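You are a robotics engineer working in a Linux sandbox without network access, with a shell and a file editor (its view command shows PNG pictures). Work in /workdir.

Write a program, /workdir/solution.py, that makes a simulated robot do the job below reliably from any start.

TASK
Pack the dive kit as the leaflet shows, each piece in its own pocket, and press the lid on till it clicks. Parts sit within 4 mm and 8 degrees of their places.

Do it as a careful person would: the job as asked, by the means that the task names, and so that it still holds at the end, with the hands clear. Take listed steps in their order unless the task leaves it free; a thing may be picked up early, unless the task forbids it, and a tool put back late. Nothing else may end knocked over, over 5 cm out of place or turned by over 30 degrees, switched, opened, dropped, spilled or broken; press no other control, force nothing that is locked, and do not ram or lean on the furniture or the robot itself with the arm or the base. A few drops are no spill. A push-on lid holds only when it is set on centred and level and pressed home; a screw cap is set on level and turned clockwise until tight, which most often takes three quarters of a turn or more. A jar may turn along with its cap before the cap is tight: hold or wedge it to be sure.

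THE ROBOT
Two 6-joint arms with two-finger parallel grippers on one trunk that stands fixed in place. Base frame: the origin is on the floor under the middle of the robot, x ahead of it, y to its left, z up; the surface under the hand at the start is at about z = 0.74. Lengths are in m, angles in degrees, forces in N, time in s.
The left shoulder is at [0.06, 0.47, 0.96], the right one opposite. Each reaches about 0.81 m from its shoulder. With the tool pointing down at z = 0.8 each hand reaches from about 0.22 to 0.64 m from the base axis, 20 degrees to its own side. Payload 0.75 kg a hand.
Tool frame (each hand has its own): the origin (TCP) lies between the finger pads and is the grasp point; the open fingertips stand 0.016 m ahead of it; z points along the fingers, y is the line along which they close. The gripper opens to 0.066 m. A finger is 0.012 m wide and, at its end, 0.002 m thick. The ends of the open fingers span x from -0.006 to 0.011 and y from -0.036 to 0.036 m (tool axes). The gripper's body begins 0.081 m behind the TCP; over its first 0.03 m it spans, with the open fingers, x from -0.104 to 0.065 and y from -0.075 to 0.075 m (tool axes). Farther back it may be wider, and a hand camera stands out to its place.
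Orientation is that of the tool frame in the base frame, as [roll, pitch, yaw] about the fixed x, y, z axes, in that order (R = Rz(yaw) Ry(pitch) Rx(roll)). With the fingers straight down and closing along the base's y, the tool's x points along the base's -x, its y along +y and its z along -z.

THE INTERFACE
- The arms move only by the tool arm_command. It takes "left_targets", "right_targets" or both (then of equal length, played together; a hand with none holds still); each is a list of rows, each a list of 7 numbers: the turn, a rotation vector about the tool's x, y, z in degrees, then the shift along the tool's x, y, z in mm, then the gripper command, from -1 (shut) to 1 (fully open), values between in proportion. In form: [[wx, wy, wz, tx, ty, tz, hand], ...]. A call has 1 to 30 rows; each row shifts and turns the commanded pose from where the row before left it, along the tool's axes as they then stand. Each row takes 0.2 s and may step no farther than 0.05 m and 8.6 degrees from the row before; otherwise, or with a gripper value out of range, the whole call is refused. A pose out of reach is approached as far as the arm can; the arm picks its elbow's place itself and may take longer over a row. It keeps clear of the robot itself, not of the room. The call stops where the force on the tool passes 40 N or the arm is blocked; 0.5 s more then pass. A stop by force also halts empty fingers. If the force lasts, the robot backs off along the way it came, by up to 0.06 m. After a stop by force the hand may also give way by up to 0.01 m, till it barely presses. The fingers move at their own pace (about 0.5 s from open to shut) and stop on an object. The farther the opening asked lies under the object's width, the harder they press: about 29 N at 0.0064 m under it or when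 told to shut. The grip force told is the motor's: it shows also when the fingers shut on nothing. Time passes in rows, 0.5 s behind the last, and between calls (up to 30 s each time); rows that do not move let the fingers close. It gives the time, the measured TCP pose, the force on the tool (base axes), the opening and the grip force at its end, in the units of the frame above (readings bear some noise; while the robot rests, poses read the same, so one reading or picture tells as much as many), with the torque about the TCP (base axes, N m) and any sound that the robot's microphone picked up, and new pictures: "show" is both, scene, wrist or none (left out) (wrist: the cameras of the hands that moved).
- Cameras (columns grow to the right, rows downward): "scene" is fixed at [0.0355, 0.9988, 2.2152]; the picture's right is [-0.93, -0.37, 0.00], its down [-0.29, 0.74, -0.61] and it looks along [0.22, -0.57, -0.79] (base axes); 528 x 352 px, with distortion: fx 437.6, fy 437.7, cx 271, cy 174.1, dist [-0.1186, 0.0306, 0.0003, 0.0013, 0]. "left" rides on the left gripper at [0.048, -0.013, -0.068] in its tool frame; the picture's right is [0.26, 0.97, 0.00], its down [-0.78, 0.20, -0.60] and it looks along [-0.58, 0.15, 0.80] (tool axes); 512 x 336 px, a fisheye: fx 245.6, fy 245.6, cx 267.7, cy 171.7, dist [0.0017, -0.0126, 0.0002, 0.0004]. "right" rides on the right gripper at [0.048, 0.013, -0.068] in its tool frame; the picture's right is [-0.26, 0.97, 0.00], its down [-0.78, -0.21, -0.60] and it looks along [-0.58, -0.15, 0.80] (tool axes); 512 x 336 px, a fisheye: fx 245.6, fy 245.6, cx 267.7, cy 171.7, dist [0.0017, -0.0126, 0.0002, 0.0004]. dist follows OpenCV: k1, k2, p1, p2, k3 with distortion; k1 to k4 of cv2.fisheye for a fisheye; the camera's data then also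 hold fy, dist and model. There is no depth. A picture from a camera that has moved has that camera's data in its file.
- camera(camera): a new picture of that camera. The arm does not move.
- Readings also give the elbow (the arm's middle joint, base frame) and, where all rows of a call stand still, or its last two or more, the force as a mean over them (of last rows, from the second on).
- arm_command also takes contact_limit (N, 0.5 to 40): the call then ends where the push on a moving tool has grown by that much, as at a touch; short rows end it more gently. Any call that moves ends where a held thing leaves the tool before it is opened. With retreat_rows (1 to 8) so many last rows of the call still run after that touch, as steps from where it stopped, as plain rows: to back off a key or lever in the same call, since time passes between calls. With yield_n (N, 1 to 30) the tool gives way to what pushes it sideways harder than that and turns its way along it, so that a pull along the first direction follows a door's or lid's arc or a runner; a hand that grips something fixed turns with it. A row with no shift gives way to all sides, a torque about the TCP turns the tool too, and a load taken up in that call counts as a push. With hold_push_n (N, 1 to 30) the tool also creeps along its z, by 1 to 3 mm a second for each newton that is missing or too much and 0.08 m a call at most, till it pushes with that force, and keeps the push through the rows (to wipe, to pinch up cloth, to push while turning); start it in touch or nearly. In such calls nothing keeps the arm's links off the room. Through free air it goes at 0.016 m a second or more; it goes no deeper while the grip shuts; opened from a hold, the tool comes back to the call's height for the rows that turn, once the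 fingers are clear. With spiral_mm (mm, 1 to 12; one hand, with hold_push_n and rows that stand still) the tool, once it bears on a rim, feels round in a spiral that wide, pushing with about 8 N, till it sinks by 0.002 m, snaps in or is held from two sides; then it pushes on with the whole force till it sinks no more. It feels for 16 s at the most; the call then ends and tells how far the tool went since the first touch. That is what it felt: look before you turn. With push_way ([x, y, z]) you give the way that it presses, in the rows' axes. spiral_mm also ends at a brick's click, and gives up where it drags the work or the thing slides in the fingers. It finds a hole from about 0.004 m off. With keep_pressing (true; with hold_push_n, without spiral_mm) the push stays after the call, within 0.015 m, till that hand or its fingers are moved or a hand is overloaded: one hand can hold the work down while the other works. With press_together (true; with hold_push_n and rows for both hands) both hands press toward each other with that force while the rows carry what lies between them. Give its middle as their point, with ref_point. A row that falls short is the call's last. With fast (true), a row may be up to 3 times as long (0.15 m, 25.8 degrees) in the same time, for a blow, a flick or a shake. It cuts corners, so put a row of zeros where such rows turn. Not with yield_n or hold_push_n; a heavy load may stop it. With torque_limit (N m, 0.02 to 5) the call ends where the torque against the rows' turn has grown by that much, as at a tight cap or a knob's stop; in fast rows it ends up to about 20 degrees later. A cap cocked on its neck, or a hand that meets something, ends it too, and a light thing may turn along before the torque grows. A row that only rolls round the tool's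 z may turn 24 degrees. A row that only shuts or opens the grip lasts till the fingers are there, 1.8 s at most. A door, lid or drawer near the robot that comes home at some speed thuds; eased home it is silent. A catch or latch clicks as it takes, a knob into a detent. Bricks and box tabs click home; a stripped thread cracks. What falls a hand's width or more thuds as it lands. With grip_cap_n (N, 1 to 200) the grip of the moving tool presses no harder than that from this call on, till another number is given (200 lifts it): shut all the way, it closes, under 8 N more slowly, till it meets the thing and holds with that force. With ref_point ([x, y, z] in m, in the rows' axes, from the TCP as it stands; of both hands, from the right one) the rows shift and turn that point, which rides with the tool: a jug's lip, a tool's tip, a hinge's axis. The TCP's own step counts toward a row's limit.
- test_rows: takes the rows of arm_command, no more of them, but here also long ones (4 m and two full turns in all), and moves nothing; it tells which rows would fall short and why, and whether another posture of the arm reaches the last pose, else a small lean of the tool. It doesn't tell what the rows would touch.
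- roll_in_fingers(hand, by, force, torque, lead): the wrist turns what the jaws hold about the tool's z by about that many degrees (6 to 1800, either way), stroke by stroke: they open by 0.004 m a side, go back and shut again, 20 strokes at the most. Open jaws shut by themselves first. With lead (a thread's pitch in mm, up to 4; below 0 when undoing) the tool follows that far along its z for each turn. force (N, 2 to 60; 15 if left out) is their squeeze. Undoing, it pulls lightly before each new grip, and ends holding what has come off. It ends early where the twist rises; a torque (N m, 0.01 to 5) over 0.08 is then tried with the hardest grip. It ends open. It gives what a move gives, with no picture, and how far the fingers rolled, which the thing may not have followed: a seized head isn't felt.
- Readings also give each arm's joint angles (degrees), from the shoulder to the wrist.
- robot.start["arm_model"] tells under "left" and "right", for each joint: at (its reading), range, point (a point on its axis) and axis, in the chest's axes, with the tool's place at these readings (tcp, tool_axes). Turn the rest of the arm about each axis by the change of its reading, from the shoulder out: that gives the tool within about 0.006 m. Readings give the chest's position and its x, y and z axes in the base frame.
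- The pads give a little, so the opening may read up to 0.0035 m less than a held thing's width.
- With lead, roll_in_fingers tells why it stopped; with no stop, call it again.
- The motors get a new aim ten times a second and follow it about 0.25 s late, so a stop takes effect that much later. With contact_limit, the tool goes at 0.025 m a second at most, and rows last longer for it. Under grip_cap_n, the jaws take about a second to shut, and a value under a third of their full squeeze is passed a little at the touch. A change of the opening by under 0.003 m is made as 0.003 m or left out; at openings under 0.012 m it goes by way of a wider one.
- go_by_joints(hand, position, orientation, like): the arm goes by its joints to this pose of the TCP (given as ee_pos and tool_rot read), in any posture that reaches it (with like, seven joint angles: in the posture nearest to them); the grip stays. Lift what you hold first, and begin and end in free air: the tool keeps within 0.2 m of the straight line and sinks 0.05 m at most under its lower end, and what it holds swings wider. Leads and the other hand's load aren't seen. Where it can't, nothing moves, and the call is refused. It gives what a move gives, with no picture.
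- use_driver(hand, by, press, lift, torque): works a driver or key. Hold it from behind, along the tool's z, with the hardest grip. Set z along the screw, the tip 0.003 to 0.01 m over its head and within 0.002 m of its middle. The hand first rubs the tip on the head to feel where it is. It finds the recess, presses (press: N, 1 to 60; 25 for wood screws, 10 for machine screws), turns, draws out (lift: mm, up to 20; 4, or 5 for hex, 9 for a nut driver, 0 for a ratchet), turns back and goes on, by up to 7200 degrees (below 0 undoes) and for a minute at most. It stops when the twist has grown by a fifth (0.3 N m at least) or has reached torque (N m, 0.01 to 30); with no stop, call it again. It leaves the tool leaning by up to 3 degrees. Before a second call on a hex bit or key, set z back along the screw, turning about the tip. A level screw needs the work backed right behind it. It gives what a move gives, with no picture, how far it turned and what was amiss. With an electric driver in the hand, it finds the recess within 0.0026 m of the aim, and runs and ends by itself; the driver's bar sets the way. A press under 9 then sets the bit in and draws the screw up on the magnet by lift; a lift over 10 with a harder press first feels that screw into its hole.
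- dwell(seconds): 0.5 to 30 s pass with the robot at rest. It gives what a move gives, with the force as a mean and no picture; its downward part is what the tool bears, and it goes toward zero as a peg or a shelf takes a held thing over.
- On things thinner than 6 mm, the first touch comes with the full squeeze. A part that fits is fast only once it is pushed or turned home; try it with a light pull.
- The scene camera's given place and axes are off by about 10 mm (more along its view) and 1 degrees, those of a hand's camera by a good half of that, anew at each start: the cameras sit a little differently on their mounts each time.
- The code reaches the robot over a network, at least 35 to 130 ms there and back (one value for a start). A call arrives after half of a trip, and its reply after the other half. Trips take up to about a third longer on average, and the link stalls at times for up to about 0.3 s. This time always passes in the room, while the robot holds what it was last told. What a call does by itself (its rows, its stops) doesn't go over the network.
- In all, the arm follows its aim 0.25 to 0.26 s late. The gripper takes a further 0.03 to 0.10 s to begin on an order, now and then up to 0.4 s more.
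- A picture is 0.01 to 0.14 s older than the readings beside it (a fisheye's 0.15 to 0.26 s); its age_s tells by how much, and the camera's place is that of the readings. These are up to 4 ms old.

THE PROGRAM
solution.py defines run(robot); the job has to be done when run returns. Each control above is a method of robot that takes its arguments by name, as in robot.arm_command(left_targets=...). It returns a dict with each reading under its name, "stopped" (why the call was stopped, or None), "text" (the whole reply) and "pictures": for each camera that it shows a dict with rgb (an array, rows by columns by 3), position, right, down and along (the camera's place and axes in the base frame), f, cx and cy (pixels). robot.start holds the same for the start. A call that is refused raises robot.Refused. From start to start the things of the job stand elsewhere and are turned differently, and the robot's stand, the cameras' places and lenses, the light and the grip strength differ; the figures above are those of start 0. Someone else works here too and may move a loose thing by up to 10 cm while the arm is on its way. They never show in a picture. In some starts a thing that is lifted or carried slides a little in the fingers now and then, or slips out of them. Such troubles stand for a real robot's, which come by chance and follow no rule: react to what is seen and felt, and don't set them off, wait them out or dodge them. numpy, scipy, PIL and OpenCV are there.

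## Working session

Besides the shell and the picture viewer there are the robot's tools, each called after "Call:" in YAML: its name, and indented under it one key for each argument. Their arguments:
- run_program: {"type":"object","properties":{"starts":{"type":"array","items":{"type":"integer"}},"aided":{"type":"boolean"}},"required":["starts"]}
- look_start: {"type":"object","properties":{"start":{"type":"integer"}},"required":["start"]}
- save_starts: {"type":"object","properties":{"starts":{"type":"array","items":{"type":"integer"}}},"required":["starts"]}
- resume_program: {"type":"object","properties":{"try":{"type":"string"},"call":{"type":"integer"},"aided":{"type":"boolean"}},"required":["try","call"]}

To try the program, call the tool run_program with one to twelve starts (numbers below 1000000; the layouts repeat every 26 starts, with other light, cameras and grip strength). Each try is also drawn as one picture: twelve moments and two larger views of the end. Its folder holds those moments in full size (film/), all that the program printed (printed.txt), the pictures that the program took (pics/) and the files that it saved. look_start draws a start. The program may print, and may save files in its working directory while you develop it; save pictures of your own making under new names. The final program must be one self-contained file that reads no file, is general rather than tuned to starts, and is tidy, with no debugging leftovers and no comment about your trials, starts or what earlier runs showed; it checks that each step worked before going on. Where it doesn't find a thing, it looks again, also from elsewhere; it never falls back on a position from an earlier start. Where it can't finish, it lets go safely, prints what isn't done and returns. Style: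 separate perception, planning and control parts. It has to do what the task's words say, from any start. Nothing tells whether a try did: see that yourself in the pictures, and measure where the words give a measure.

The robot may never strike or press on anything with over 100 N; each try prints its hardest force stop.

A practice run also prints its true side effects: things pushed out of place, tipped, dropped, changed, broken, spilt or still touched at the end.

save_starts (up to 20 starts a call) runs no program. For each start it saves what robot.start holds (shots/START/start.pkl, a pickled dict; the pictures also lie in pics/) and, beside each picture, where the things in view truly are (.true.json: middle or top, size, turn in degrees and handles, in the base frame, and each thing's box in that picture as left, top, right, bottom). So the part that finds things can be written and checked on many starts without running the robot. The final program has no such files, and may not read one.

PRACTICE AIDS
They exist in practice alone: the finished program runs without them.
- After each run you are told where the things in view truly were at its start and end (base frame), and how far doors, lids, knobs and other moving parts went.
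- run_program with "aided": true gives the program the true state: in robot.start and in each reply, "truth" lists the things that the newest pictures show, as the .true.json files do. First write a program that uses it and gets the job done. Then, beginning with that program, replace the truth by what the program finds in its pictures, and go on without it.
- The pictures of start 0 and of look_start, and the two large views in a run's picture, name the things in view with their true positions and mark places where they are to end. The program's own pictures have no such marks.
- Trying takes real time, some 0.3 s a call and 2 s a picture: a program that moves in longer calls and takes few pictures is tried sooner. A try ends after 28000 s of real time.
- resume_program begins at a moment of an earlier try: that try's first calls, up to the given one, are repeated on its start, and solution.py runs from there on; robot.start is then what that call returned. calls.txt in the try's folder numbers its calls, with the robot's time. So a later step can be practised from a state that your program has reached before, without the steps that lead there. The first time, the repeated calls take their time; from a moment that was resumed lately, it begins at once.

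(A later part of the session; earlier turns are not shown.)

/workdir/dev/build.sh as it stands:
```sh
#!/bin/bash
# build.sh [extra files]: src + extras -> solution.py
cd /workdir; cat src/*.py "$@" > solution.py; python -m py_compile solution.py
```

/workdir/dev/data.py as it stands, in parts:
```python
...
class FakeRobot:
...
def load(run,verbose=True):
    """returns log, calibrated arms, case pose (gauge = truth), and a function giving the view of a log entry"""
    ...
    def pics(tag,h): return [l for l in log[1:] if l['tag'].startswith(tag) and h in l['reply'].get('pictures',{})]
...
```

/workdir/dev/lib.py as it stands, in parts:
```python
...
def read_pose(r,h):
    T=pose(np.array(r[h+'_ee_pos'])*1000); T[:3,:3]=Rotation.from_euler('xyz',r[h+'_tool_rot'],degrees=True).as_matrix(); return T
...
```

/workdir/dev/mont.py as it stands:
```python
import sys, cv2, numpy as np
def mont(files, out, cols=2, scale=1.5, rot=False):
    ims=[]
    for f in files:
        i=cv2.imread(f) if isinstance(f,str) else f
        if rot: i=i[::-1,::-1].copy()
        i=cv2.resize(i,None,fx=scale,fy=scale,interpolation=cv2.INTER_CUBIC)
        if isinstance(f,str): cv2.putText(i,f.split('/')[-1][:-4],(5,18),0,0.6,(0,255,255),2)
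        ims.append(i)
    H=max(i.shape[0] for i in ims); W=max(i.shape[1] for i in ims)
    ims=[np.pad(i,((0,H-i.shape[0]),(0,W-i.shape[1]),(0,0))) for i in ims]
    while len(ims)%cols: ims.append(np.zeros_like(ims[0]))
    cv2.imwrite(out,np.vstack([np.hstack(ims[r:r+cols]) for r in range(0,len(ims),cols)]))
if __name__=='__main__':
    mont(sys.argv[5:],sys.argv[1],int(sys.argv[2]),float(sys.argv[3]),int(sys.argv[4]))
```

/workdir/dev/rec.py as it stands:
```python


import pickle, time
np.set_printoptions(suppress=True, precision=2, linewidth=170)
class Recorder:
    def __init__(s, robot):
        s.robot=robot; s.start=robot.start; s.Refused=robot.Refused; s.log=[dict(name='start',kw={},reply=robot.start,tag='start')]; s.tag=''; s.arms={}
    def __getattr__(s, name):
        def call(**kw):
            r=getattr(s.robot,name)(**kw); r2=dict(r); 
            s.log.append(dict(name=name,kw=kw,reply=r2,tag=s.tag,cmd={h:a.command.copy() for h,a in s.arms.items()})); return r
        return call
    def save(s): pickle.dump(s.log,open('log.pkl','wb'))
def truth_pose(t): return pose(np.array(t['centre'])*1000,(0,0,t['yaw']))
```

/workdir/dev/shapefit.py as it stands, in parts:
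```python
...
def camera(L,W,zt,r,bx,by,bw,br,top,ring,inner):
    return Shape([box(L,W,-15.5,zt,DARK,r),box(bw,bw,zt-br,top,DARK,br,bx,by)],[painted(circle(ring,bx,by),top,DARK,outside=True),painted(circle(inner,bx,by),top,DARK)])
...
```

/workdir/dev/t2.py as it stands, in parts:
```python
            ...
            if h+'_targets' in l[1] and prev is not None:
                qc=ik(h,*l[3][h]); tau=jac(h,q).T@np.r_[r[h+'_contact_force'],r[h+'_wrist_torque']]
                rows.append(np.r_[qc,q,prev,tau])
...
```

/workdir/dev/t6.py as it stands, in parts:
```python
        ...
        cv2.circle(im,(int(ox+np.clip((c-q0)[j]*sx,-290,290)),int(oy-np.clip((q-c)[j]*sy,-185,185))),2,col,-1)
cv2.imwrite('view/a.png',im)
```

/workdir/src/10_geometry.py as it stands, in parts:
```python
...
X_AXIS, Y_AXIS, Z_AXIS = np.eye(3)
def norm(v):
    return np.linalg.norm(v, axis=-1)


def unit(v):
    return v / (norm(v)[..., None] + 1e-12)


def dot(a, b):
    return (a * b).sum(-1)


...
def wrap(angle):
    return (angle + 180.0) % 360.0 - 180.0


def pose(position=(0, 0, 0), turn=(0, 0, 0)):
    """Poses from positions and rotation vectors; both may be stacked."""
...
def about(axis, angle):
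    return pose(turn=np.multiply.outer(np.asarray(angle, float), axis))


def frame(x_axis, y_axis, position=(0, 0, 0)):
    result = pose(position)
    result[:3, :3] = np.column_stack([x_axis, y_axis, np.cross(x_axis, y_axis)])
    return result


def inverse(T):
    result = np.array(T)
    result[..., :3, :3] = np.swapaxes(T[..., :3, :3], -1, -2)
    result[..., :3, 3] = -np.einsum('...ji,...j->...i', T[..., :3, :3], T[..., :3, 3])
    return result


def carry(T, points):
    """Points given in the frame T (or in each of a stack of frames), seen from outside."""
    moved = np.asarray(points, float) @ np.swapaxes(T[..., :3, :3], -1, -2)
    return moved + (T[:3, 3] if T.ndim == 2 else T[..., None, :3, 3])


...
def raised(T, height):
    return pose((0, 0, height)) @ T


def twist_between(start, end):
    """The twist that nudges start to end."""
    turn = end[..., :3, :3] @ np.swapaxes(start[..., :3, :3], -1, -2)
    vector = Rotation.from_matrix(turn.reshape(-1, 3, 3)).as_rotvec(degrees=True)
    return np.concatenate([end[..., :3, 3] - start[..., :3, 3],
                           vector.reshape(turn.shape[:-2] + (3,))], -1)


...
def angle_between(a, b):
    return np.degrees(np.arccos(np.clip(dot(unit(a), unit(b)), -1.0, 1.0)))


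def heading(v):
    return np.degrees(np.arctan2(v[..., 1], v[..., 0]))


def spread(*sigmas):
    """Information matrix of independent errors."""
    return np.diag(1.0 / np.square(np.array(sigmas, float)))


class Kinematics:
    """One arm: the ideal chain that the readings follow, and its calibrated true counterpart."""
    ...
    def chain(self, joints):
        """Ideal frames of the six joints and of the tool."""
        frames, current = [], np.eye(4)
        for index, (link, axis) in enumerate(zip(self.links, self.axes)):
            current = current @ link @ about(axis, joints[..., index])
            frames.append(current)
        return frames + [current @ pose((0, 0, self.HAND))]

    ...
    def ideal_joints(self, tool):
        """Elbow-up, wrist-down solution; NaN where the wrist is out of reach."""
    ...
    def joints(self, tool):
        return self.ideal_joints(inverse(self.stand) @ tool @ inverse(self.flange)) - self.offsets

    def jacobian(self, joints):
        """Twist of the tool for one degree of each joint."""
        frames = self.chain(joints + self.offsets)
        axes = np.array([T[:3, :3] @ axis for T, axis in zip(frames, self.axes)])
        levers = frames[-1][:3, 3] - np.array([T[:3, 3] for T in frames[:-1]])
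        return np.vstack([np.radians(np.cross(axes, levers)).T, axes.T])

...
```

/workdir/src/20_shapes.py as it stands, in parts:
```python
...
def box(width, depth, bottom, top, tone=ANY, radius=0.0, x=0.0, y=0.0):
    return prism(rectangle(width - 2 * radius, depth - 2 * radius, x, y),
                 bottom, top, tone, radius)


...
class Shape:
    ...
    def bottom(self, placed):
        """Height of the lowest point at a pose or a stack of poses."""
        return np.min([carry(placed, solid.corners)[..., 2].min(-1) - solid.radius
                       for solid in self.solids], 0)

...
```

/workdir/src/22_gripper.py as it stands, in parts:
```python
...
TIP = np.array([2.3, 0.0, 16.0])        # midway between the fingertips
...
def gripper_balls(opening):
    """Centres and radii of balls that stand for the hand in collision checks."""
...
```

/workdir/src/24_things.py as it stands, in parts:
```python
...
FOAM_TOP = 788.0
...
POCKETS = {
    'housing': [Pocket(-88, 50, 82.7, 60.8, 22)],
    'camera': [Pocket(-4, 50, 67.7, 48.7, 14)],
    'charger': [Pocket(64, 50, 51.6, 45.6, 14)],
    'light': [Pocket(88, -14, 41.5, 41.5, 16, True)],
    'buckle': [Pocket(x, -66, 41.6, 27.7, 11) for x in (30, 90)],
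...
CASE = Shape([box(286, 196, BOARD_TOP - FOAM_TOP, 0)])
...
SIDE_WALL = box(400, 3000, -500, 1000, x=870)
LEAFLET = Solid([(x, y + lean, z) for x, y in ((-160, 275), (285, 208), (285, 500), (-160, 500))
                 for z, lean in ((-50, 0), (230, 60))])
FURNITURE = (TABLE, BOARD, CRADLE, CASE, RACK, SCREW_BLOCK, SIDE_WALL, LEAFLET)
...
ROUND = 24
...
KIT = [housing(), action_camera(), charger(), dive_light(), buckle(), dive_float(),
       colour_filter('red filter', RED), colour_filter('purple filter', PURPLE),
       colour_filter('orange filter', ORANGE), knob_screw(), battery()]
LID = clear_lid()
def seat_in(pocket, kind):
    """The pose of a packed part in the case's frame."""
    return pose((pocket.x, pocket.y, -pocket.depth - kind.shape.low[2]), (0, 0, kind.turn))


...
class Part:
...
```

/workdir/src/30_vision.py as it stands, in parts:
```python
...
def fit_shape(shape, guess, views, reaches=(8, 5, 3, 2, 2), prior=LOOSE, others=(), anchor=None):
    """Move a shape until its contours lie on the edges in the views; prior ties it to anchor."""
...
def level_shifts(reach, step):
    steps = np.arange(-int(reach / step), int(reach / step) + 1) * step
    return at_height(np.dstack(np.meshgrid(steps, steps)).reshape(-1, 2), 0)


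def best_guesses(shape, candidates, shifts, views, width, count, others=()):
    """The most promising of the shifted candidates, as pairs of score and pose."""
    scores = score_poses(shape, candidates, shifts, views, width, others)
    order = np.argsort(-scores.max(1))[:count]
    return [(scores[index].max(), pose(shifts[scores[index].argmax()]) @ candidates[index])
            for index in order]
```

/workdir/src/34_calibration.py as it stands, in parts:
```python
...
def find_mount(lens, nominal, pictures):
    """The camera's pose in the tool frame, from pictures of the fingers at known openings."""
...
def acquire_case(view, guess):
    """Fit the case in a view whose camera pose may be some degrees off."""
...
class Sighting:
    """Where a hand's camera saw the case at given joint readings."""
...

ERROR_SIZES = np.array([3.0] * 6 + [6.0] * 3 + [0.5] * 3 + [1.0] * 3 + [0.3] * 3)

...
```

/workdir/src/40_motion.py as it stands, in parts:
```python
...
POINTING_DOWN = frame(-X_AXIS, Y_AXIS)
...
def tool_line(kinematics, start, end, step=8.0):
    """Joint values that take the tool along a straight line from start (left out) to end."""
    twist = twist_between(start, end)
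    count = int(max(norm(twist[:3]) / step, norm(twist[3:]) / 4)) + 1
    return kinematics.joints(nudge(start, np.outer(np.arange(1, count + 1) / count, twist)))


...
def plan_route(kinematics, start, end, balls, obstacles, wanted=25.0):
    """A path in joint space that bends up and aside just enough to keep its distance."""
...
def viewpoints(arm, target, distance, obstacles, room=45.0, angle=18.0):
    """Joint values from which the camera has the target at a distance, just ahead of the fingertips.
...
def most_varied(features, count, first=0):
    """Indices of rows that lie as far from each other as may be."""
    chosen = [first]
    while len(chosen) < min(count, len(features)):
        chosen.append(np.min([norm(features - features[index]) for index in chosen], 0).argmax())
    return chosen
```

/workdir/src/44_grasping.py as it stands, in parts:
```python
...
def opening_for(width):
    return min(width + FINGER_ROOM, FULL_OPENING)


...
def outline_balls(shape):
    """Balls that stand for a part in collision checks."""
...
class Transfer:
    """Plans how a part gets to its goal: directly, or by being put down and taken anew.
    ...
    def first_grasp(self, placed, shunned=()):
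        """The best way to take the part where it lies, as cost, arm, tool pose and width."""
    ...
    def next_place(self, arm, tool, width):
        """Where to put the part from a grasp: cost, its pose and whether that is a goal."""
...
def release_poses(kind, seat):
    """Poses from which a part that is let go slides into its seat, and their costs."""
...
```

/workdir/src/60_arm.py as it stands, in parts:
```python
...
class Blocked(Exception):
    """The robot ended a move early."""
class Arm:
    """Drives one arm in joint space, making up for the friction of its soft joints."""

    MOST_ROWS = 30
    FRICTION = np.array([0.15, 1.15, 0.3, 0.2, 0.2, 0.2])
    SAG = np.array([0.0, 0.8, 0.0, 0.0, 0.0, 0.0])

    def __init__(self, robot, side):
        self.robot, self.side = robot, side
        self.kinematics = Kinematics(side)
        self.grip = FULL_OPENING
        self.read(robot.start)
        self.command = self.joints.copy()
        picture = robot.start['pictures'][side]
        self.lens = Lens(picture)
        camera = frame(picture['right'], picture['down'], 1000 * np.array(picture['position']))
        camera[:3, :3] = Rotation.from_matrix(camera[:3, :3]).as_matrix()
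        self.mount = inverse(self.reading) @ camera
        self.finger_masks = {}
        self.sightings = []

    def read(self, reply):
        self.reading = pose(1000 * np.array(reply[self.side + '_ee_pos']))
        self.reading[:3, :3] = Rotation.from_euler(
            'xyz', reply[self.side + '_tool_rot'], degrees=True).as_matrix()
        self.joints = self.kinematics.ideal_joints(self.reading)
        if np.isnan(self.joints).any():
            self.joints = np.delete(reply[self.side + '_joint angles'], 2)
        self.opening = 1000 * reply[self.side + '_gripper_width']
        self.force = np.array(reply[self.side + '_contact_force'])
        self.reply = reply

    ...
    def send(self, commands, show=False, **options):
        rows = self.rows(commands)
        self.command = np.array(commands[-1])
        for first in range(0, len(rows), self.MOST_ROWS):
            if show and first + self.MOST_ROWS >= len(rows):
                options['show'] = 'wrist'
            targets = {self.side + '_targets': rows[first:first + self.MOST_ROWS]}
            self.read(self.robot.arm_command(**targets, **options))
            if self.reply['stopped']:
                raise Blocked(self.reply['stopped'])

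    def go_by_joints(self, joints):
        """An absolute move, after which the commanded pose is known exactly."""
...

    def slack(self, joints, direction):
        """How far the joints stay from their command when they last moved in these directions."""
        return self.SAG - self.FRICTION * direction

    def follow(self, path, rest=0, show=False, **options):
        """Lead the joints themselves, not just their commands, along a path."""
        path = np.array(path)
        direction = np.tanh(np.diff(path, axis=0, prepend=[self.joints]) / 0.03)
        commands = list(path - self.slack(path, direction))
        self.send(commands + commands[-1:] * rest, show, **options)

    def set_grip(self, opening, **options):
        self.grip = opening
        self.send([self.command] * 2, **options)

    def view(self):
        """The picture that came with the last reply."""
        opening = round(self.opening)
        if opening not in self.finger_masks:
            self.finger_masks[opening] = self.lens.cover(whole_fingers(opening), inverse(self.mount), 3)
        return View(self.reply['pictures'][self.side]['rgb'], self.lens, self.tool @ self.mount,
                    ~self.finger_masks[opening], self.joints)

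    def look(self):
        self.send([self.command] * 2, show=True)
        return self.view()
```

```bash
cd /workdir && python - <<'EOF'
p='src/60_arm.py'; s=open(p).read()
s=s.replace('''    FRICTION = np.array([0.15, 1.15, 0.3, 0.2, 0.2, 0.2])
    SAG = np.array([0.0, 0.8, 0.0, 0.0, 0.0, 0.0])
''','''    FRICTION = np.array([0.15, 1.1, 0.35, 0.08, 0.15, 0.12])
    SAG = np.array([0.0, 0.0, 0.25, 0.0, 0.15, 0.0])
    SAG_BY_REACH = np.array([0.0, 0.0028, 0.0, 0.0, 0.0, 0.0])
    STICKS_WITHIN = np.array([0.15, 0.12, 0.3, 0.0, 0.0, 0.0])
''')
s=s.replace('''        self.command = self.joints.copy()
        picture''','''        self.command = self.joints.copy()
        self.trim = np.zeros(6)
        picture''')
s=s.replace('''            if self.reply['stopped']:
                raise Blocked''','''            if self.reply['stopped']:
                self.command = self.joints.copy()
                raise Blocked''')
old=s[s.index("    def slack("):s.index("    def set_grip")]
new='''    def slack(self, joints, direction):
        """How far the joints stay from their command when they last moved in these directions."""
        wrist = self.kinematics.chain(joints)[4][..., :3, 3]
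        reach = norm((wrist - self.kinematics.shoulder)[..., :2])[..., None]
        return self.SAG + self.SAG_BY_REACH * reach + self.trim - self.FRICTION * direction

    def follow(self, path, rest=0, show=False, **options):
        """Lead the joints themselves, not just their commands, along a path."""
        path = np.array(path)
        direction = np.tanh(np.diff(path, axis=0, prepend=[self.joints]) / 0.03)
        commands = list(path - self.slack(path, direction))
        self.send(commands + commands[-1:] * rest, show, **options)

    def step_to(self, target, focus, learning=0.4):
        """One short move towards a tool pose, leaving small errors to the wrist's finer joints.

        The focus is the point of the tool's frame whose place counts most.
        """
        change = self.kinematics.joints(target) - self.joints
        if np.isnan(change).any():
            raise Blocked('out of reach')
        free = np.abs(change) >= self.STICKS_WITHIN
        free[1] &= not -0.6 < change[1] < 0
        if not free.all():
            slopes = self.kinematics.jacobian(self.joints)
            slopes[:3] += np.radians(np.cross(slopes[3:].T, self.tool[:3, :3] @ focus)).T
            weights = np.array([1.0, 1.0, 0.3, 0.5, 0.5, 0.8])
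            slopes *= weights[:, None]
            damped = np.vstack([slopes[:, free], 0.1 * np.eye(free.sum())])
            wanted = np.append(weights * self.error(target, focus), np.zeros(free.sum()))
            change = np.zeros(6)
            change[free] = np.linalg.lstsq(damped, wanted, rcond=None)[0]
        goal = self.joints + change
        count = int(np.abs(change).max() / 2.5) + 1
        self.follow(np.linspace(self.joints, goal, count + 1)[1:], rest=1)
        self.trim = np.clip(self.trim + learning * free * np.clip(self.joints - goal, -0.5, 0.5), -1, 1)

    def error(self, target, focus):
        """The twist about the focus that would bring the tool to the target."""
        return twist_between(self.tool @ pose(focus), target @ pose(focus))

    def settle(self, target, focus, sideways, upright, tries=8):
        """Step until the focus is within tolerances of its target; tells whether it got there."""
        for attempt in range(tries + 1):
            error = self.error(target, focus)
            if norm(error[:2]) < sideways and abs(error[2]) < upright and norm(error[3:]) < 1.2:
                return True
            if attempt < tries:
                self.step_to(target, focus)
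        return False

'''
s=s.replace(old,new); open(p,'w').write(s)
EOF
cat > dev/common.py <<'EOF'
KN={k.name:k for k in KIT+[LID]}
def kind_of(name): return [k for n,k in KN.items() if n in name][0]
def tpose(t): return pose(np.array(t['centre'])*1000,(0,0,t['yaw']))
def truth_guesses(t):
    P=tpose(t)
    if t['tilt']<45: return [P]
    if t['tilt']>150: return [P@about(X_AXIS,180)]
    return [pose(P[:3,3])@about(Z_AXIS,y)@about(a,t['tilt']) for y in range(0,360,15) for a in (X_AXIS,Y_AXIS)]
class Exp:
    def __init__(s,robot):
        s.R=R=Recorder(robot); s.arms=arms={h:Arm(R,h) for h in ('left','right')}; R.arms=arms
        s.truth=truth=robot.start['truth']
        c=np.array([t for t in truth if t['name']=='red filter'][0]['centre'])*1000+[10,240,14]; s.case=C=pose(c,(0,0,-90))
        s.parts=[Part(kind_of(t['name']),truth_guesses(t)[0]) for t in truth]
        for p,t in zip(s.parts,truth): p.t=t; p.seen=False
        s.home={h:arms[h].kinematics.ideal_joints(pose((360,380*(1 if h=='left' else -1),980))@about(Y_AXIS,-15)@POINTING_DOWN) for h in arms}
        s.parked={}
    def obstacles(s,but=None): return [(b,s.case) for b in FURNITURE]+[(p.kind.shape,p.pose) for p in s.parts if p is not but]
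    def travel(s,a,q,show=False,held=None,g=None,wanted=25):
        balls=gripper_balls(a.opening)
        if held is not None:
            b=outline_balls(held.kind.shape); balls=(np.vstack([balls[0],carry(inverse(g),b[0])]),np.r_[balls[1],b[1]])
        a.follow(plan_route(a.kinematics,a.joints,q,balls,s.obstacles(held),wanted),rest=3 if show else 0,show=show)
    def use(s,arm):
        for h,a in s.arms.items():
            if a is not arm and not s.parked.get(h): s.travel(a,s.home[h]); s.parked[h]=True
        s.parked[arm.side]=False
    def calibrate(s):
        R=s.R; arms=s.arms; C=s.case; OB=[(b,C) for b in (box(3000,3000,-500,0),SIDE_WALL,LEAFLET)]
        for h,a in arms.items():
            R.tag='sync'; a.go_by_joints(s.home[h]); s.parked[h]=True; R.tag='finger'; pics=[]
            for w in (16,40,66): a.set_grip(w); a.look(); pics.append((a.reply['pictures'][h]['rgb'],a.opening))
            a.mount,q=find_mount(a.lens,a.mount,pics); a.finger_masks={}
        for h,a in arms.items():
            s.use(a); R.tag='case'; sg=1 if h=='left' else -1
            Q=np.vstack([viewpoints(a,C[:3,3]+[0,25*sg,0],d,OB,59,24)[0] for d in (170,230)]); Q=Q[np.abs(Q[:,5])<130]; Q=list(Q[most_varied(Q*[3,3,2,1,1,0.5],9)])
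            while Q:
                s.travel(a,Q.pop(int(np.argmin([np.abs(q-a.joints).max() for q in Q]))),True,wanted=45); v=a.view(); f=acquire_case(v,C)
                if f.quality>0.6: a.sightings.append(Sighting(v,f))
        _,m=calibrate(list(arms.values()),C,False); print('misfit',m.round(1),R.log[-1]['reply']['clock'])
    def true_of(s,part,near):
        T=[t for t in s.R.log[-1]['reply'].get('truth',[]) if kind_of(t['name']) is part.kind]
        return min(T,key=lambda t:norm(tpose(t)[:3,3]-near[:3,3])) if T else None
    def vs_truth(s,part,P):
        t=s.true_of(part,P)
        return 'none' if t is None else '%s yaw %.1f tilt %.1f/%d'%((P[:3,3]-tpose(t)[:3,3]).round(1),wrap(2*(heading(P[:3,0])-t['yaw']))/2,angle_between(P[:3,2],Z_AXIS),t['tilt'])
    def inspect(s,part):
        a=s.arms['left' if part.pose[1,3]>100 else 'right']; s.use(a); s.R.tag='inspect'; V=[]
        for d in (150,175,200,240):
            Q,S=viewpoints(a,part.pose[:3,3],d,s.obstacles(),33)
            if len(Q)>8: break
        for q in Q[most_varied(S,2,np.abs(Q-a.joints).max(1).argmin())]: s.travel(a,q,True); V.append(a.view())
        t=s.true_of(part,part.pose); G=truth_guesses(t); O=s.obstacles(part)[3:]
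        if len(G)>1: G=[g for _,g in best_guesses(part.kind.shape,G,level_shifts(2,2),V,2,4)]
        f=max((fit_shape(part.kind.shape,g,V,(12,8,8,5,5,3,2,2),others=O) for g in G),key=lambda f:f.quality); part.pose=f.pose
        if part.kind.folds==ROUND and abs(f.pose[2,2])<0.98:
            x=unit(np.cross(Z_AXIS,f.pose[:3,2])); part.pose=frame(x,np.cross(f.pose[:3,2],x),f.pose[:3,3])
        print('  seen q%.2f'%f.quality,s.vs_truth(part,f.pose))
    def lower(s,a,target,focus,heights,tag):
        for hgt in heights:
            a.step_to(raised(target,hgt),focus); print('    ',tag,hgt,a.error(raised(target,hgt),focus),a.trim,a.force)
    def pick(s,part,a,tool,w):
        s.use(a); s.R.tag='pick'; g=inverse(part.pose)@tool; a.grip=opening_for(w)
        s.travel(a,a.kinematics.joints(raised(tool,LIFT)),True); v=a.view()
        f=fit_shape(part.kind.shape,part.pose,[v],(5,3,2,2),spread(1.5,1.5,0.6,1,1,2),s.obstacles(part)[3:]); print('  hover q%.2f'%f.quality,s.vs_truth(part,f.pose))
        part.pose=f.pose; tool=f.pose@g; a.go_by_joints(a.command)
        s.lower(a,tool,TIP,(22,13,6,2,0),'down'); ok=a.settle(tool,TIP,1.0,1.5,4); e=a.error(tool,TIP)
        a.set_grip(max(w-10,0)); a.set_grip(max(w-10,0)); g=inverse(part.pose)@a.tool; print('  closed',ok,e,'w %.1f of %.1f'%(a.opening,w),a.reply[a.side+'_grip_force'],a.error(tool,TIP))
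        a.follow(tool_line(a.kinematics,a.tool,raised(tool,LIFT)),rest=2,show=True)
        return s.in_hand(part,a,g)
    def in_hand(s,part,a,g):
        v=a.view(); f=fit_shape(part.kind.shape,v.camera@inverse(a.mount)@inverse(g),[v],(12,8,5,3,2,2),spread(3,3,3,4,4,4)); g2=inverse(f.pose)@a.tool
        print('  in hand q%.2f w%.1f'%(f.quality,a.opening),'shift',twist_between(inverse(g),inverse(g2)).round(1),'truth',s.vs_truth(part,f.pose)); return g2
    def place(s,part,a,g,w,P,goal,seat,off=(0,0,0)):
        s.R.tag='place'; s.travel(a,a.kinematics.joints(raised(P@g,LIFT)),True,part,g,15); g=s.in_hand(part,a,g); sh=part.kind.shape
        v=a.view(); part.pose=a.tool@inverse(g); f=fit_shape(CASE,s.case,[v],(3,2,2),spread(.7,.7,.7,.2,.2,.2),[(p.kind.shape,p.pose) for p in s.parts])
        print('  case q%.2f'%f.quality,twist_between(P,f.pose@inverse(s.case)@P)); a.go_by_joints(a.command)
        P=pose(off)@f.pose@inverse(s.case)@P; tool=P@g; focus=carry(inverse(g),P[:3,:3].T@[0,0,sh.bottom(P)-P[2,3]])
        if goal:
            rim=FOAM_TOP-sh.bottom(P); s.lower(a,tool,focus,np.arange(LIFT-7,rim+5,-6).tolist()+[rim+3],'down')
            n=len(s.R.log); ok=a.settle(raised(tool,rim+2.5),focus,0.4,1.3); print('  settled',ok,len(s.R.log)-n,a.error(raised(tool,rim+2.5),focus))
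            for hgt in np.linspace(rim-2,0,int(rim/4)+1):
                a.step_to(raised(tool,hgt),focus,0.1); e=a.error(raised(tool,hgt),focus); print('     in %.0f'%(rim-hgt),e,a.force)
                if e[2]<-4: print('STALL'); break
        else: s.lower(a,tool,focus,(22,13,6,2.5,0.5),'down'); a.settle(tool,focus,2,0.7,3)
        a.look(); print('  before release',s.vs_truth(part,a.tool@inverse(g)))
        a.set_grip(opening_for(w)); a.set_grip(opening_for(w)); a.follow(tool_line(a.kinematics,a.tool,raised(tool,LIFT)),rest=2,show=True)
        part.pose=seat if goal and dot(seat[:3,0],P[:3,0])>0 else seat@about(Z_AXIS,180) if goal else P
        f=fit_shape(sh,part.pose,[a.view()],(8,5,3,2,2),spread(2,2,2,2,2,2),s.obstacles(part)[3:]); print('  left q%.2f'%f.quality,'vs plan',twist_between(part.pose,f.pose).round(1),'truth',s.vs_truth(part,f.pose),'plan-truth',s.vs_truth(part,part.pose))
        if not goal: part.pose=f.pose
    def pack(s,kind,pocket,off=(0,0,0)):
        part=[p for p in s.parts if p.kind is kind and not p.packed][0]; seat=s.case@seat_in(pocket,kind); print('==',kind.name,'call',len(s.R.log)); s.inspect(part)
        tr=Transfer(kind,*release_poses(kind,seat),list(s.arms.values()),s.case,s.obstacles(part))
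        for leg in range(3):
            c,a,tool,w=tr.first_grasp(part.pose); print(' leg',a.side,'cost %.1f tilt %.0f'%(c,angle_between(tool[:3,2],-Z_AXIS)),'tip',carry(inverse(part.pose)@tool,TIP))
            g=s.pick(part,a,tool,w); c,P,goal=tr.next_place(a,g,w); print('  to',goal,'%.1f'%c,P[:3,3])
            if not np.isfinite(c): raise Blocked('no place')
            s.place(part,a,g,w,P,goal,seat,off)
            if goal: part.packed=True; return
EOF
cat > dev/e8.py <<'EOF'
def run(robot):
    e=Exp(robot)
    try:
        e.calibrate()
        for kind in KIT[:4]: e.pack(kind,POCKETS[kind.name][0])
    finally: e.R.save()
EOF
sed -i 's/\[1.0\] \* 3 + \[0.3\] \* 3/[1.5] * 3 + [0.5] * 3/' src/34_calibration.py; dev/build.sh dev/rec.py dev/common.py dev/e8.py
```

```text
(no output)
```

Call:
run_program:
  starts: [0]
  aided: true

```text
start 0: the program crashed; ended at 210 s after 98 calls; force stops 0; side effects: none; picture: runs/012_start0/film.png
truly, at the start (base frame, m): silver housing middle [0.61, -0.19, 0.768], turned -85.0 degrees; kit camera middle [0.65, -0.32, 0.763], turned 18.0 degrees; twin charger middle [0.64, -0.449, 0.762], turned 1.0 degrees; yellow float middle [0.389, -0.279, 0.762], turned -156.0 degrees; green dive light middle [0.315, -0.2, 0.76], turned -167.0 degrees; blue buckle middle [0.337, -0.359, 0.761], turned -178.0 degrees; blue buckle middle [0.553, -0.474, 0.758], turned 36.0 degrees; red filter middle [0.5, -0.21, 0.774], turned 0.0 degrees; purple filter middle [0.5, -0.24, 0.774], turned 0.0 degrees; orange filter middle [0.5, -0.18, 0.774], turned 0.0 degrees; white battery middle [0.583, -0.376, 0.765], turned -4.0 degrees; white battery middle [0.5, -0.315, 0.769], turned 0.0 degrees; white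 battery middle [0.5, -0.345, 0.769], turned 0.0 degrees; black knob screw middle [0.411, -0.587, 0.762], turned 22.0 degrees; black knob screw middle [0.482, -0.464, 0.761], turned 173.0 degrees; clear case lid middle [0.475, 0.325, 0.779], turned 1.0 degrees
truly, at the end (base frame, m): silver housing middle [0.559, 0.118, 0.786], turned -90.0 degrees; kit camera middle [0.65, -0.32, 0.763], turned 18.0 degrees; twin charger middle [0.64, -0.449, 0.762], turned 1.0 degrees; yellow float middle [0.389, -0.279, 0.762], turned -156.0 degrees; green dive light middle [0.315, -0.2, 0.76], turned -167.0 degrees; blue buckle middle [0.337, -0.359, 0.761], turned -178.0 degrees; blue buckle middle [0.553, -0.474, 0.758], turned 36.0 degrees; red filter middle [0.5, -0.21, 0.774], turned 0.0 degrees; purple filter middle [0.5, -0.24, 0.774], turned 0.0 degrees; orange filter middle [0.5, -0.18, 0.774], turned 0.0 degrees; white battery middle [0.583, -0.376, 0.765], turned -4.0 degrees; white battery middle [0.5, -0.315, 0.769], turned 0.0 degrees; white battery middle [0.5, -0.345, 0.769], turned 0.0 degrees; black knob screw middle [0.411, -0.587, 0.762], turned 22.0 degrees; black knob screw middle [0.482, -0.464, 0.761], turned 173.0 degrees; clear case lid middle [0.475, 0.325, 0.779], turned 1.0 degrees
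 -0.  -0.1  0.1 -0.  -0. ] truth [-0.   0.2  0.8] yaw -0.0 tilt 0.3/1
  case q0.98 [-0.04  0.25  0.09  0.02  0.05 -0.04]
     down 28.0 [-0.76 -1.05  0.99 -0.42  0.49  0.15] [-0.05  0.09 -0.27 -0.14 -0.03 -0.12] [ 3.4 -0.8  2.5]
     down 22.0 [-0.13 -1.    1.55 -0.55  0.27 -0.06] [-0.05  0.07 -0.27 -0.31 -0.16 -0.09] [ 3.7 -1.1  1.7]
     down 16.94297733688302 [ 0.95 -1.16  2.16 -0.58  0.04  0.13] [-0.05  0.11 -0.27 -0.43 -0.11 -0.1 ] [-0.2  0.9  2.4]
  settled True 4 [ 0.19 -0.31  1.13 -0.28  0.1  -0.13]
     in 2 [ 1.4  -0.78  3.   -0.51 -0.19  0.03] [-10.2   4.8   2.3]
     in 6 [ 0.96 -0.43  2.94 -0.52 -0.12  0.06] [-10.2   4.1   2.1]
     in 10 [ 0.73 -0.21  1.47 -0.43 -0.05  0.1 ] [-5.8  2.8  2.2]
     in 14 [ 0.72 -0.53  1.81 -0.53 -0.04  0.  ] [-5.2  3.4  1.9]
  before release [0.3 0.5 1.1] yaw -0.0 tilt 0.6/1
  left q0.93 vs plan [-0.7  0.6  1.   0.2 -0.9  0. ] truth [0.3 0.6 1. ] yaw 0.0 tilt 0.9/0 plan-truth [1. 0. 0.] yaw 0.0 tilt 0.0/0
== camera call 95
  seen q0.93 [ 0.4 -0.1  0.8] yaw -0.3 tilt 0.4/0
 leg right cost 10.4 tilt 15 tip [ 0.  0. -3.]
Traceback (most recent call last):
  File "solution.py", line 1599, in run
    for kind in KIT[:4]: e.pack(kind,POCKETS[kind.name][0])
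                         ~~~~~~^^^^^^^^^^^^^^^^^^^^^^^^^^^^
  File "solution.py", line 1591, in pack
    g=s.pick(part,a,tool,w); c,P,goal=tr.next_place(a,g,w); print('  to',goal,'%.1f'%c,P[:3,3])
  File "solution.py", line 1560, in pick
    f=fit_shape(part.kind.shape,part.pose,[v],(5,3,2,2),spread(1.5,1.5,0.6,1,1,2),s.obstacles(part)[3:]); print('  hover q%.2f'%f.quality,s.vs_truth(part,f.pose))
                                                                                                                                          ~~~~~~~~~~^^^^^^^^^^^^^
  File "solution.py", line 1540, in vs_truth
    t=s.true_of(part,P)
  File "solution.py", line 1537, in true_of
    T=[t for t in s.R.log[-1]['reply'].get('truth',[]) if kind_of(t['name']) is part.kind]
                                                          ~~~~~~~^^^^^^^^^^^
  File "solution.py", line 1497, in kind_of
    def kind_of(name): return [k for n,k in KN.items() if n in name][0]
                              ~~~~~~~~~~~~~~~~~~~~~~~~~~~~~~~~~~~~~~^^^
IndexError: list index out of range
```

```bash
cd /workdir && head -52 runs/012_start0/printed.txt; python - <<'EOF'
import pickle
log=pickle.load(open('/workdir/runs/012_start0/log.pkl','rb'))
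S={}
for l in log:
    for t in l['reply'].get('truth',[]): S[t['name']]=t
for n,t in S.items():
    if not any(k in n for k in ('filter','battery','screw','buckle')): print(t)
EOF
```

```text
misfit [0.7 0.3 0.3 0.5 0.4 0.5 0.2 0.5 0.5 0.8 0.5 0.5 0.3 0.4 0.6 0.7 0.7 1.2] 103.6
== housing call 37
  seen q0.82 [-0.  -0.3  0.8] yaw 0.1 tilt 0.7/0
 leg right cost 12.2 tilt 29 tip [ 0.  0. -1.]
  hover q0.84 [0.6 0.2 0.1] yaw 0.2 tilt 1.9/0
     down 22 [-1.59  0.8  -1.35 -0.06  0.07  0.06] [-0.05  0.13 -0.2  -0.01  0.19  0.07] [-25.5  -7.4   1.8]
     down 13 [ 0.02  0.61 -1.68 -0.12 -0.11 -0.02] [-0.05 -0.03 -0.03 -0.1   0.13  0.08] [-4.5  0.   3.7]
     down 6 [ 0.31  1.01  0.16  0.   -0.34  0.09] [-0.05 -0.01 -0.03 -0.21  0.25  0.2 ] [-16.1  -5.9   3.9]
     down 2 [-0.46 -0.04 -0.38 -0.32  0.04 -0.01] [-0.05 -0.06  0.06 -0.21  0.15  0.16] [-4.3 -1.4  2.9]
     down 0 [-0.68 -0.21 -0.31 -0.24  0.14  0.02] [-0.05 -0.09  0.06 -0.26  0.06  0.16] [-3.4 -1.8  2.7]
  closed True [-0.68 -0.21 -0.31 -0.24  0.14  0.02] w 57.3 of 58.0 28.9 [-0.98 -0.44 -0.21 -0.34  0.21 -0.03]
  in hand q0.82 w57.3 shift [ 0.2  1.   0.3 -1.3 -0.1  0.2] truth [ 1.   0.7 -0.5] yaw -0.6 tilt 2.4/1
  to False 10.3 [ 364. -150.  768.]
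  in hand q0.92 w57.3 shift [ 1.1 -0.2 -0.8  0.8  1.9 -0.2] truth [-0.3  0.1  1.4] yaw 0.6 tilt 2.1/2
  case q0.94 [ 0.11  0.04  0.17 -0.    0.01  0.03]
     down 22 [ 0.22 -0.52  2.31  0.02 -0.18 -0.18] [-0.03  0.09 -0.05 -0.24  0.09  0.1 ] [3.3 0.6 3.1]
     down 13 [-0.97 -0.14  1.34  0.18  0.04  0.16] [-0.03  0.19 -0.12 -0.24  0.03  0.15] [2.4 0.6 2.7]
     down 6 [-0.7  -0.49  1.22  0.07 -0.   -0.14] [-0.03  0.26 -0.12 -0.22 -0.06  0.05] [1.4 0.1 2.5]
     down 2.5 [ 0.54  0.01  0.09 -0.05  0.23 -0.23] [-0.03  0.21 -0.   -0.19 -0.17 -0.11] [3.6 0.9 2.3]
     down 0.5 [ 0.6   0.35 -0.43  0.06  0.26  0.01] [-0.03  0.16 -0.   -0.19 -0.16 -0.11] [-0.8 -3.1  4.8]
  before release [-0.1 -0.1  1. ] yaw -0.3 tilt 0.2/0
  left q0.77 vs plan [ 0.2 -0.5 -0.7 -1.3 -1.5 -0.5] truth [ 0.3 -0.5 -0.5] yaw -0.5 tilt 2.0/0 plan-truth [0.1 0.  0.2] yaw 0.0 tilt 0.0/0
 leg left cost 2.8 tilt 42 tip [-0. -0.  2.]
  hover q0.81 [ 0.2 -0.5  0.5] yaw -1.0 tilt 1.1/0
     down 22 [-0.76 -1.28  0.42  0.03 -0.12 -0.16] [-0.05 -0.06  0.14  0.   -0.07  0.05] [-6.8 15.7  4.7]
     down 13 [-0.74  0.64  1.26 -0.07 -0.3   0.  ] [-0.05  0.13 -0.06  0.06  0.12 -0.02] [-6.3 17.   3.4]
     down 6 [-0.05  1.41 -2.99  0.31 -0.3   0.11] [-0.05  0.07 -0.13  0.1   0.13 -0.03] [ 1.6 -3.3  4.3]
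     down 2 [ 0.98 -0.35  1.45 -0.3  -0.52  0.12] [-0.05  0.11 -0.13  0.25  0.19 -0.16] [-6.  17.4  3.8]
     down 0 [-0.64 -0.43 -1.57 -0.22 -0.17 -0.06] [-0.05  0.11 -0.13  0.18  0.24 -0.11] [-2.4  8.3  1. ]
  closed True [ 0.61 -0.1  -0.59 -0.15 -0.11  0.24] w 57.3 of 58.0 28.6 [ 0.71 -0.42 -0.26 -0.22 -0.17  0.14]
  in hand q0.70 w57.3 shift [ 0.3  0.  -1.  -0.8 -0.  -0. ] truth [0.1 0.9 1.2] yaw -0.2 tilt 0.6/0
  to True 2.0 [560. 118. 794.]
  in hand q0.80 w57.3 shift [ 0.1 -0.  -0.1  0.1 -0.  -0. ] truth [-0.   0.2  0.8] yaw -0.0 tilt 0.3/1
  case q0.98 [-0.04  0.25  0.09  0.02  0.05 -0.04]
     down 28.0 [-0.76 -1.05  0.99 -0.42  0.49  0.15] [-0.05  0.09 -0.27 -0.14 -0.03 -0.12] [ 3.4 -0.8  2.5]
     down 22.0 [-0.13 -1.    1.55 -0.55  0.27 -0.06] [-0.05  0.07 -0.27 -0.31 -0.16 -0.09] [ 3.7 -1.1  1.7]
     down 16.94297733688302 [ 0.95 -1.16  2.16 -0.58  0.04  0.13] [-0.05  0.11 -0.27 -0.43 -0.11 -0.1 ] [-0.2  0.9  2.4]
  settled True 4 [ 0.19 -0.31  1.13 -0.28  0.1  -0.13]
     in 2 [ 1.4  -0.78  3.   -0.51 -0.19  0.03] [-10.2   4.8   2.3]
     in 6 [ 0.96 -0.43  2.94 -0.52 -0.12  0.06] [-10.2   4.1   2.1]
     in 10 [ 0.73 -0.21  1.47 -0.43 -0.05  0.1 ] [-5.8  2.8  2.2]
     in 14 [ 0.72 -0.53  1.81 -0.53 -0.04  0.  ] [-5.2  3.4  1.9]
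  before release [0.3 0.5 1.1] yaw -0.0 tilt 0.6/1
  left q0.93 vs plan [-0.7  0.6  1.   0.2 -0.9  0. ] truth [0.3 0.6 1. ] yaw 0.0 tilt 0.9/0 plan-truth [1. 0. 0.] yaw 0.0 tilt 0.0/0
== camera call 95
  seen q0.93 [ 0.4 -0.1  0.8] yaw -0.3 tilt 0.4/0
 leg right cost 10.4 tilt 15 tip [ 0.  0. -3.]
Traceback (most recent call last):
{'name': 'silver housing', 'centre': [0.559, 0.118, 0.786], 'size': [0.08, 0.058, 0.04], 'yaw': -90.0, 'tilt': 0, 'foot_top_z': [0.766, 0.806]}
{'name': 'kit camera', 'centre': [0.65, -0.32, 0.763], 'size': [0.066, 0.046, 0.031], 'yaw': 18.0, 'tilt': 0, 'foot_top_z': [0.748, 0.779]}
{'name': 'twin charger', 'centre': [0.64, -0.449, 0.762], 'size': [0.05, 0.044, 0.028], 'yaw': 1.0, 'tilt': 0, 'foot_top_z': [0.748, 0.776]}
{'name': 'yellow float', 'centre': [0.389, -0.279, 0.762], 'size': [0.11, 0.028, 0.028], 'yaw': -156.0, 'tilt': 0, 'foot_top_z': [0.748, 0.776]}
{'name': 'green dive light', 'centre': [0.315, -0.2, 0.76], 'size': [0.04, 0.04, 0.03], 'yaw': -167.0, 'tilt': 20, 'foot_top_z': [0.738, 0.783]}
{'name': 'clear case lid', 'centre': [0.475, 0.325, 0.779], 'size': [0.286, 0.196, 0.062], 'yaw': 1.0, 'tilt': 0, 'foot_top_z': [0.748, 0.81]}
{'name': 'slotted holder', 'centre': [0.5, -0.263, 0.756], 'size': [0.21, 0.07, 0.016], 'yaw': -90.0, 'tilt': 0, 'foot_top_z': [0.748, 0.764]}
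```

```bash
cd /workdir && cat > dev/t8.py <<'EOF'
import sys; sys.path.insert(0,'dev')
from lib import *
log=pickle.load(open('runs/011_start0/log.pkl','rb')); K=Kinematics('right'); h='right'
L=[l for l in log if l['tag'] in ('plain','wig2')]; C=np.array([l['cmd'][h] for l in L]); Q=np.array([K.ideal_joints(read_pose(l['reply'],h)) for l in L]); tau=[]
for l,q in zip(L,Q):
    J=K.jacobian(q); tau.append(np.degrees(J[:3]).T@l['reply'][h+'_contact_force']/1000+J[3:].T@l['reply'][h+'_wrist_torque'])
tau=np.array(tau); W,H=1800,190; im=np.full((6*H,W,3),255,np.uint8)
for j in range(6):
    e=(C-Q)[:,j]; k=np.polyfit(tau[:,j],e,1); print(j,k,np.std(e-np.polyval(k,tau[:,j])),np.std(e),np.std(tau[:,j]))
    for A,col in ((e,(255,0,0)),(tau[:,j]*np.sign(k[0])*np.std(e)/np.std(tau[:,j]),(0,0,255))):
        p=np.c_[np.arange(len(A))*9+5,j*H+H/2-(A-A.mean())*110].astype(np.int32); cv2.polylines(im,[p],False,col,1)
    cv2.putText(im,'j%d blue cmd-q, red torque'%j,(5,j*H+15),0,0.5,(0,0,0))
cv2.imwrite('view/a.png',im)
EOF
python dev/t8.py
```

```text
0 [-0.04  0.02] 0.08219190025363576 0.08299888939410968 0.32793599778548244
1 [ 0.05 -0.89] 0.2173959618440081 0.22249183234399056 1.037786437272939
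2 [-0.05 -0.34] 0.22420849499886528 0.24713771772560628 2.0637863752616425
3 [-0.16 -0.03] 0.12265422481540521 0.12399399043408198 0.1146080611280159
4 [-0.02 -0.02] 0.24225896749034675 0.24311114716245616 1.1591702421680712
5 [-2.28 -0.1 ] 0.2085565262322364 0.2236543122243127 0.035375939668324655
```

View /workdir/view/a.png

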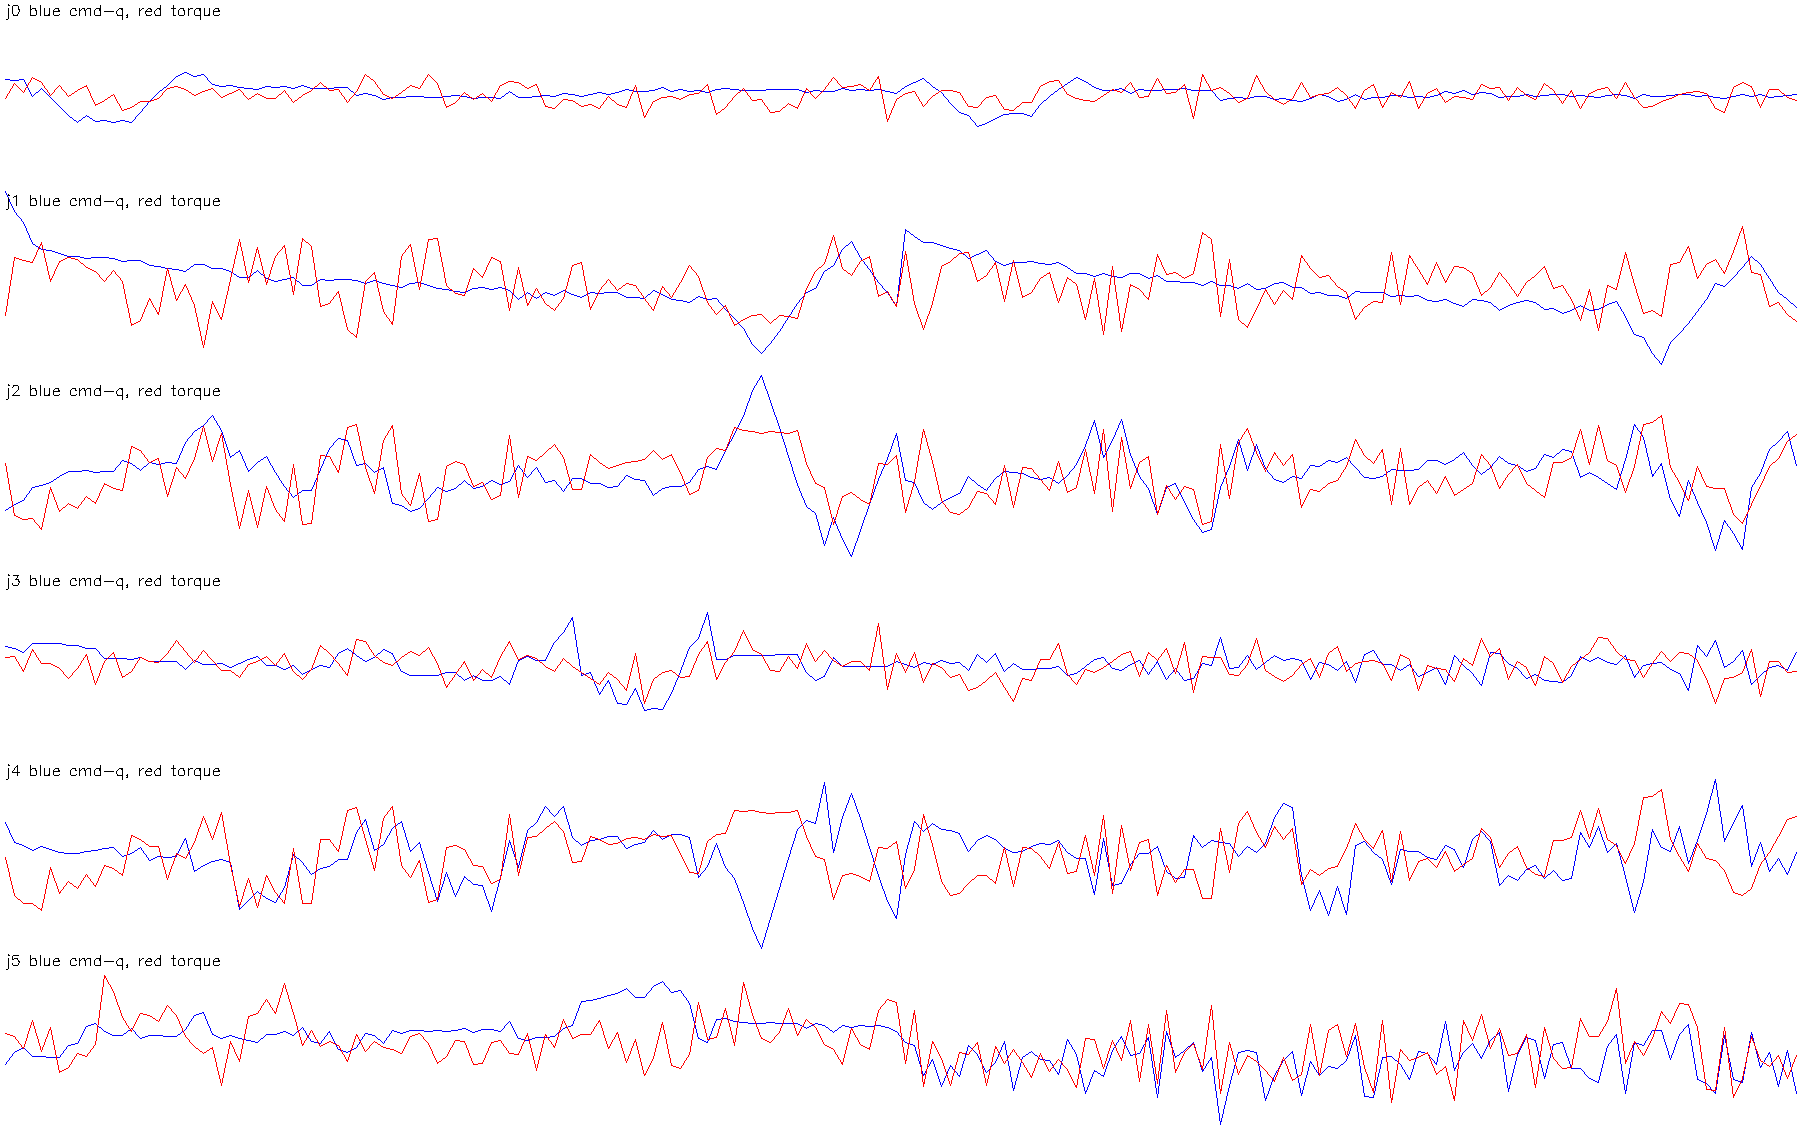

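```bash
cd /workdir && python - <<'EOF'
p='dev/common.py'; s=open(p).read()
s=s.replace("def kind_of(name): return [k for n,k in KN.items() if n in name][0]","def kind_of(name): return ([k for n,k in KN.items() if n in name]+[None])[0]")
s=s.replace("s.truth=truth=robot.start['truth']","s.truth=truth=[t for t in robot.start['truth'] if kind_of(t['name'])]")
s=s.replace("""a.step_to(raised(target,hgt),focus); print('    ',tag,hgt,a.error(raised(target,hgt),focus),a.trim,a.force)""","""a.step_to(raised(target,hgt),focus); E.append(a.error(raised(target,hgt),focus)[:3].round(1))
        print('    ',tag,*E)""").replace("        for hgt in heights:","        E=[]\n        for hgt in heights:")
open(p,'w').write(s)
EOF
cat > dev/e8.py <<'EOF'
def run(robot):
    e=Exp(robot)
    try:
        e.calibrate()
        for kind in KIT:
            for pocket in POCKETS[kind.name]:
                try: e.pack(kind,pocket)
                except Blocked as x:
                    print('BLOCKED',x); return
    finally: e.R.save(); print('.'*1500)
EOF
dev/build.sh dev/rec.py dev/common.py dev/e8.py
```

```text
(no output)
```

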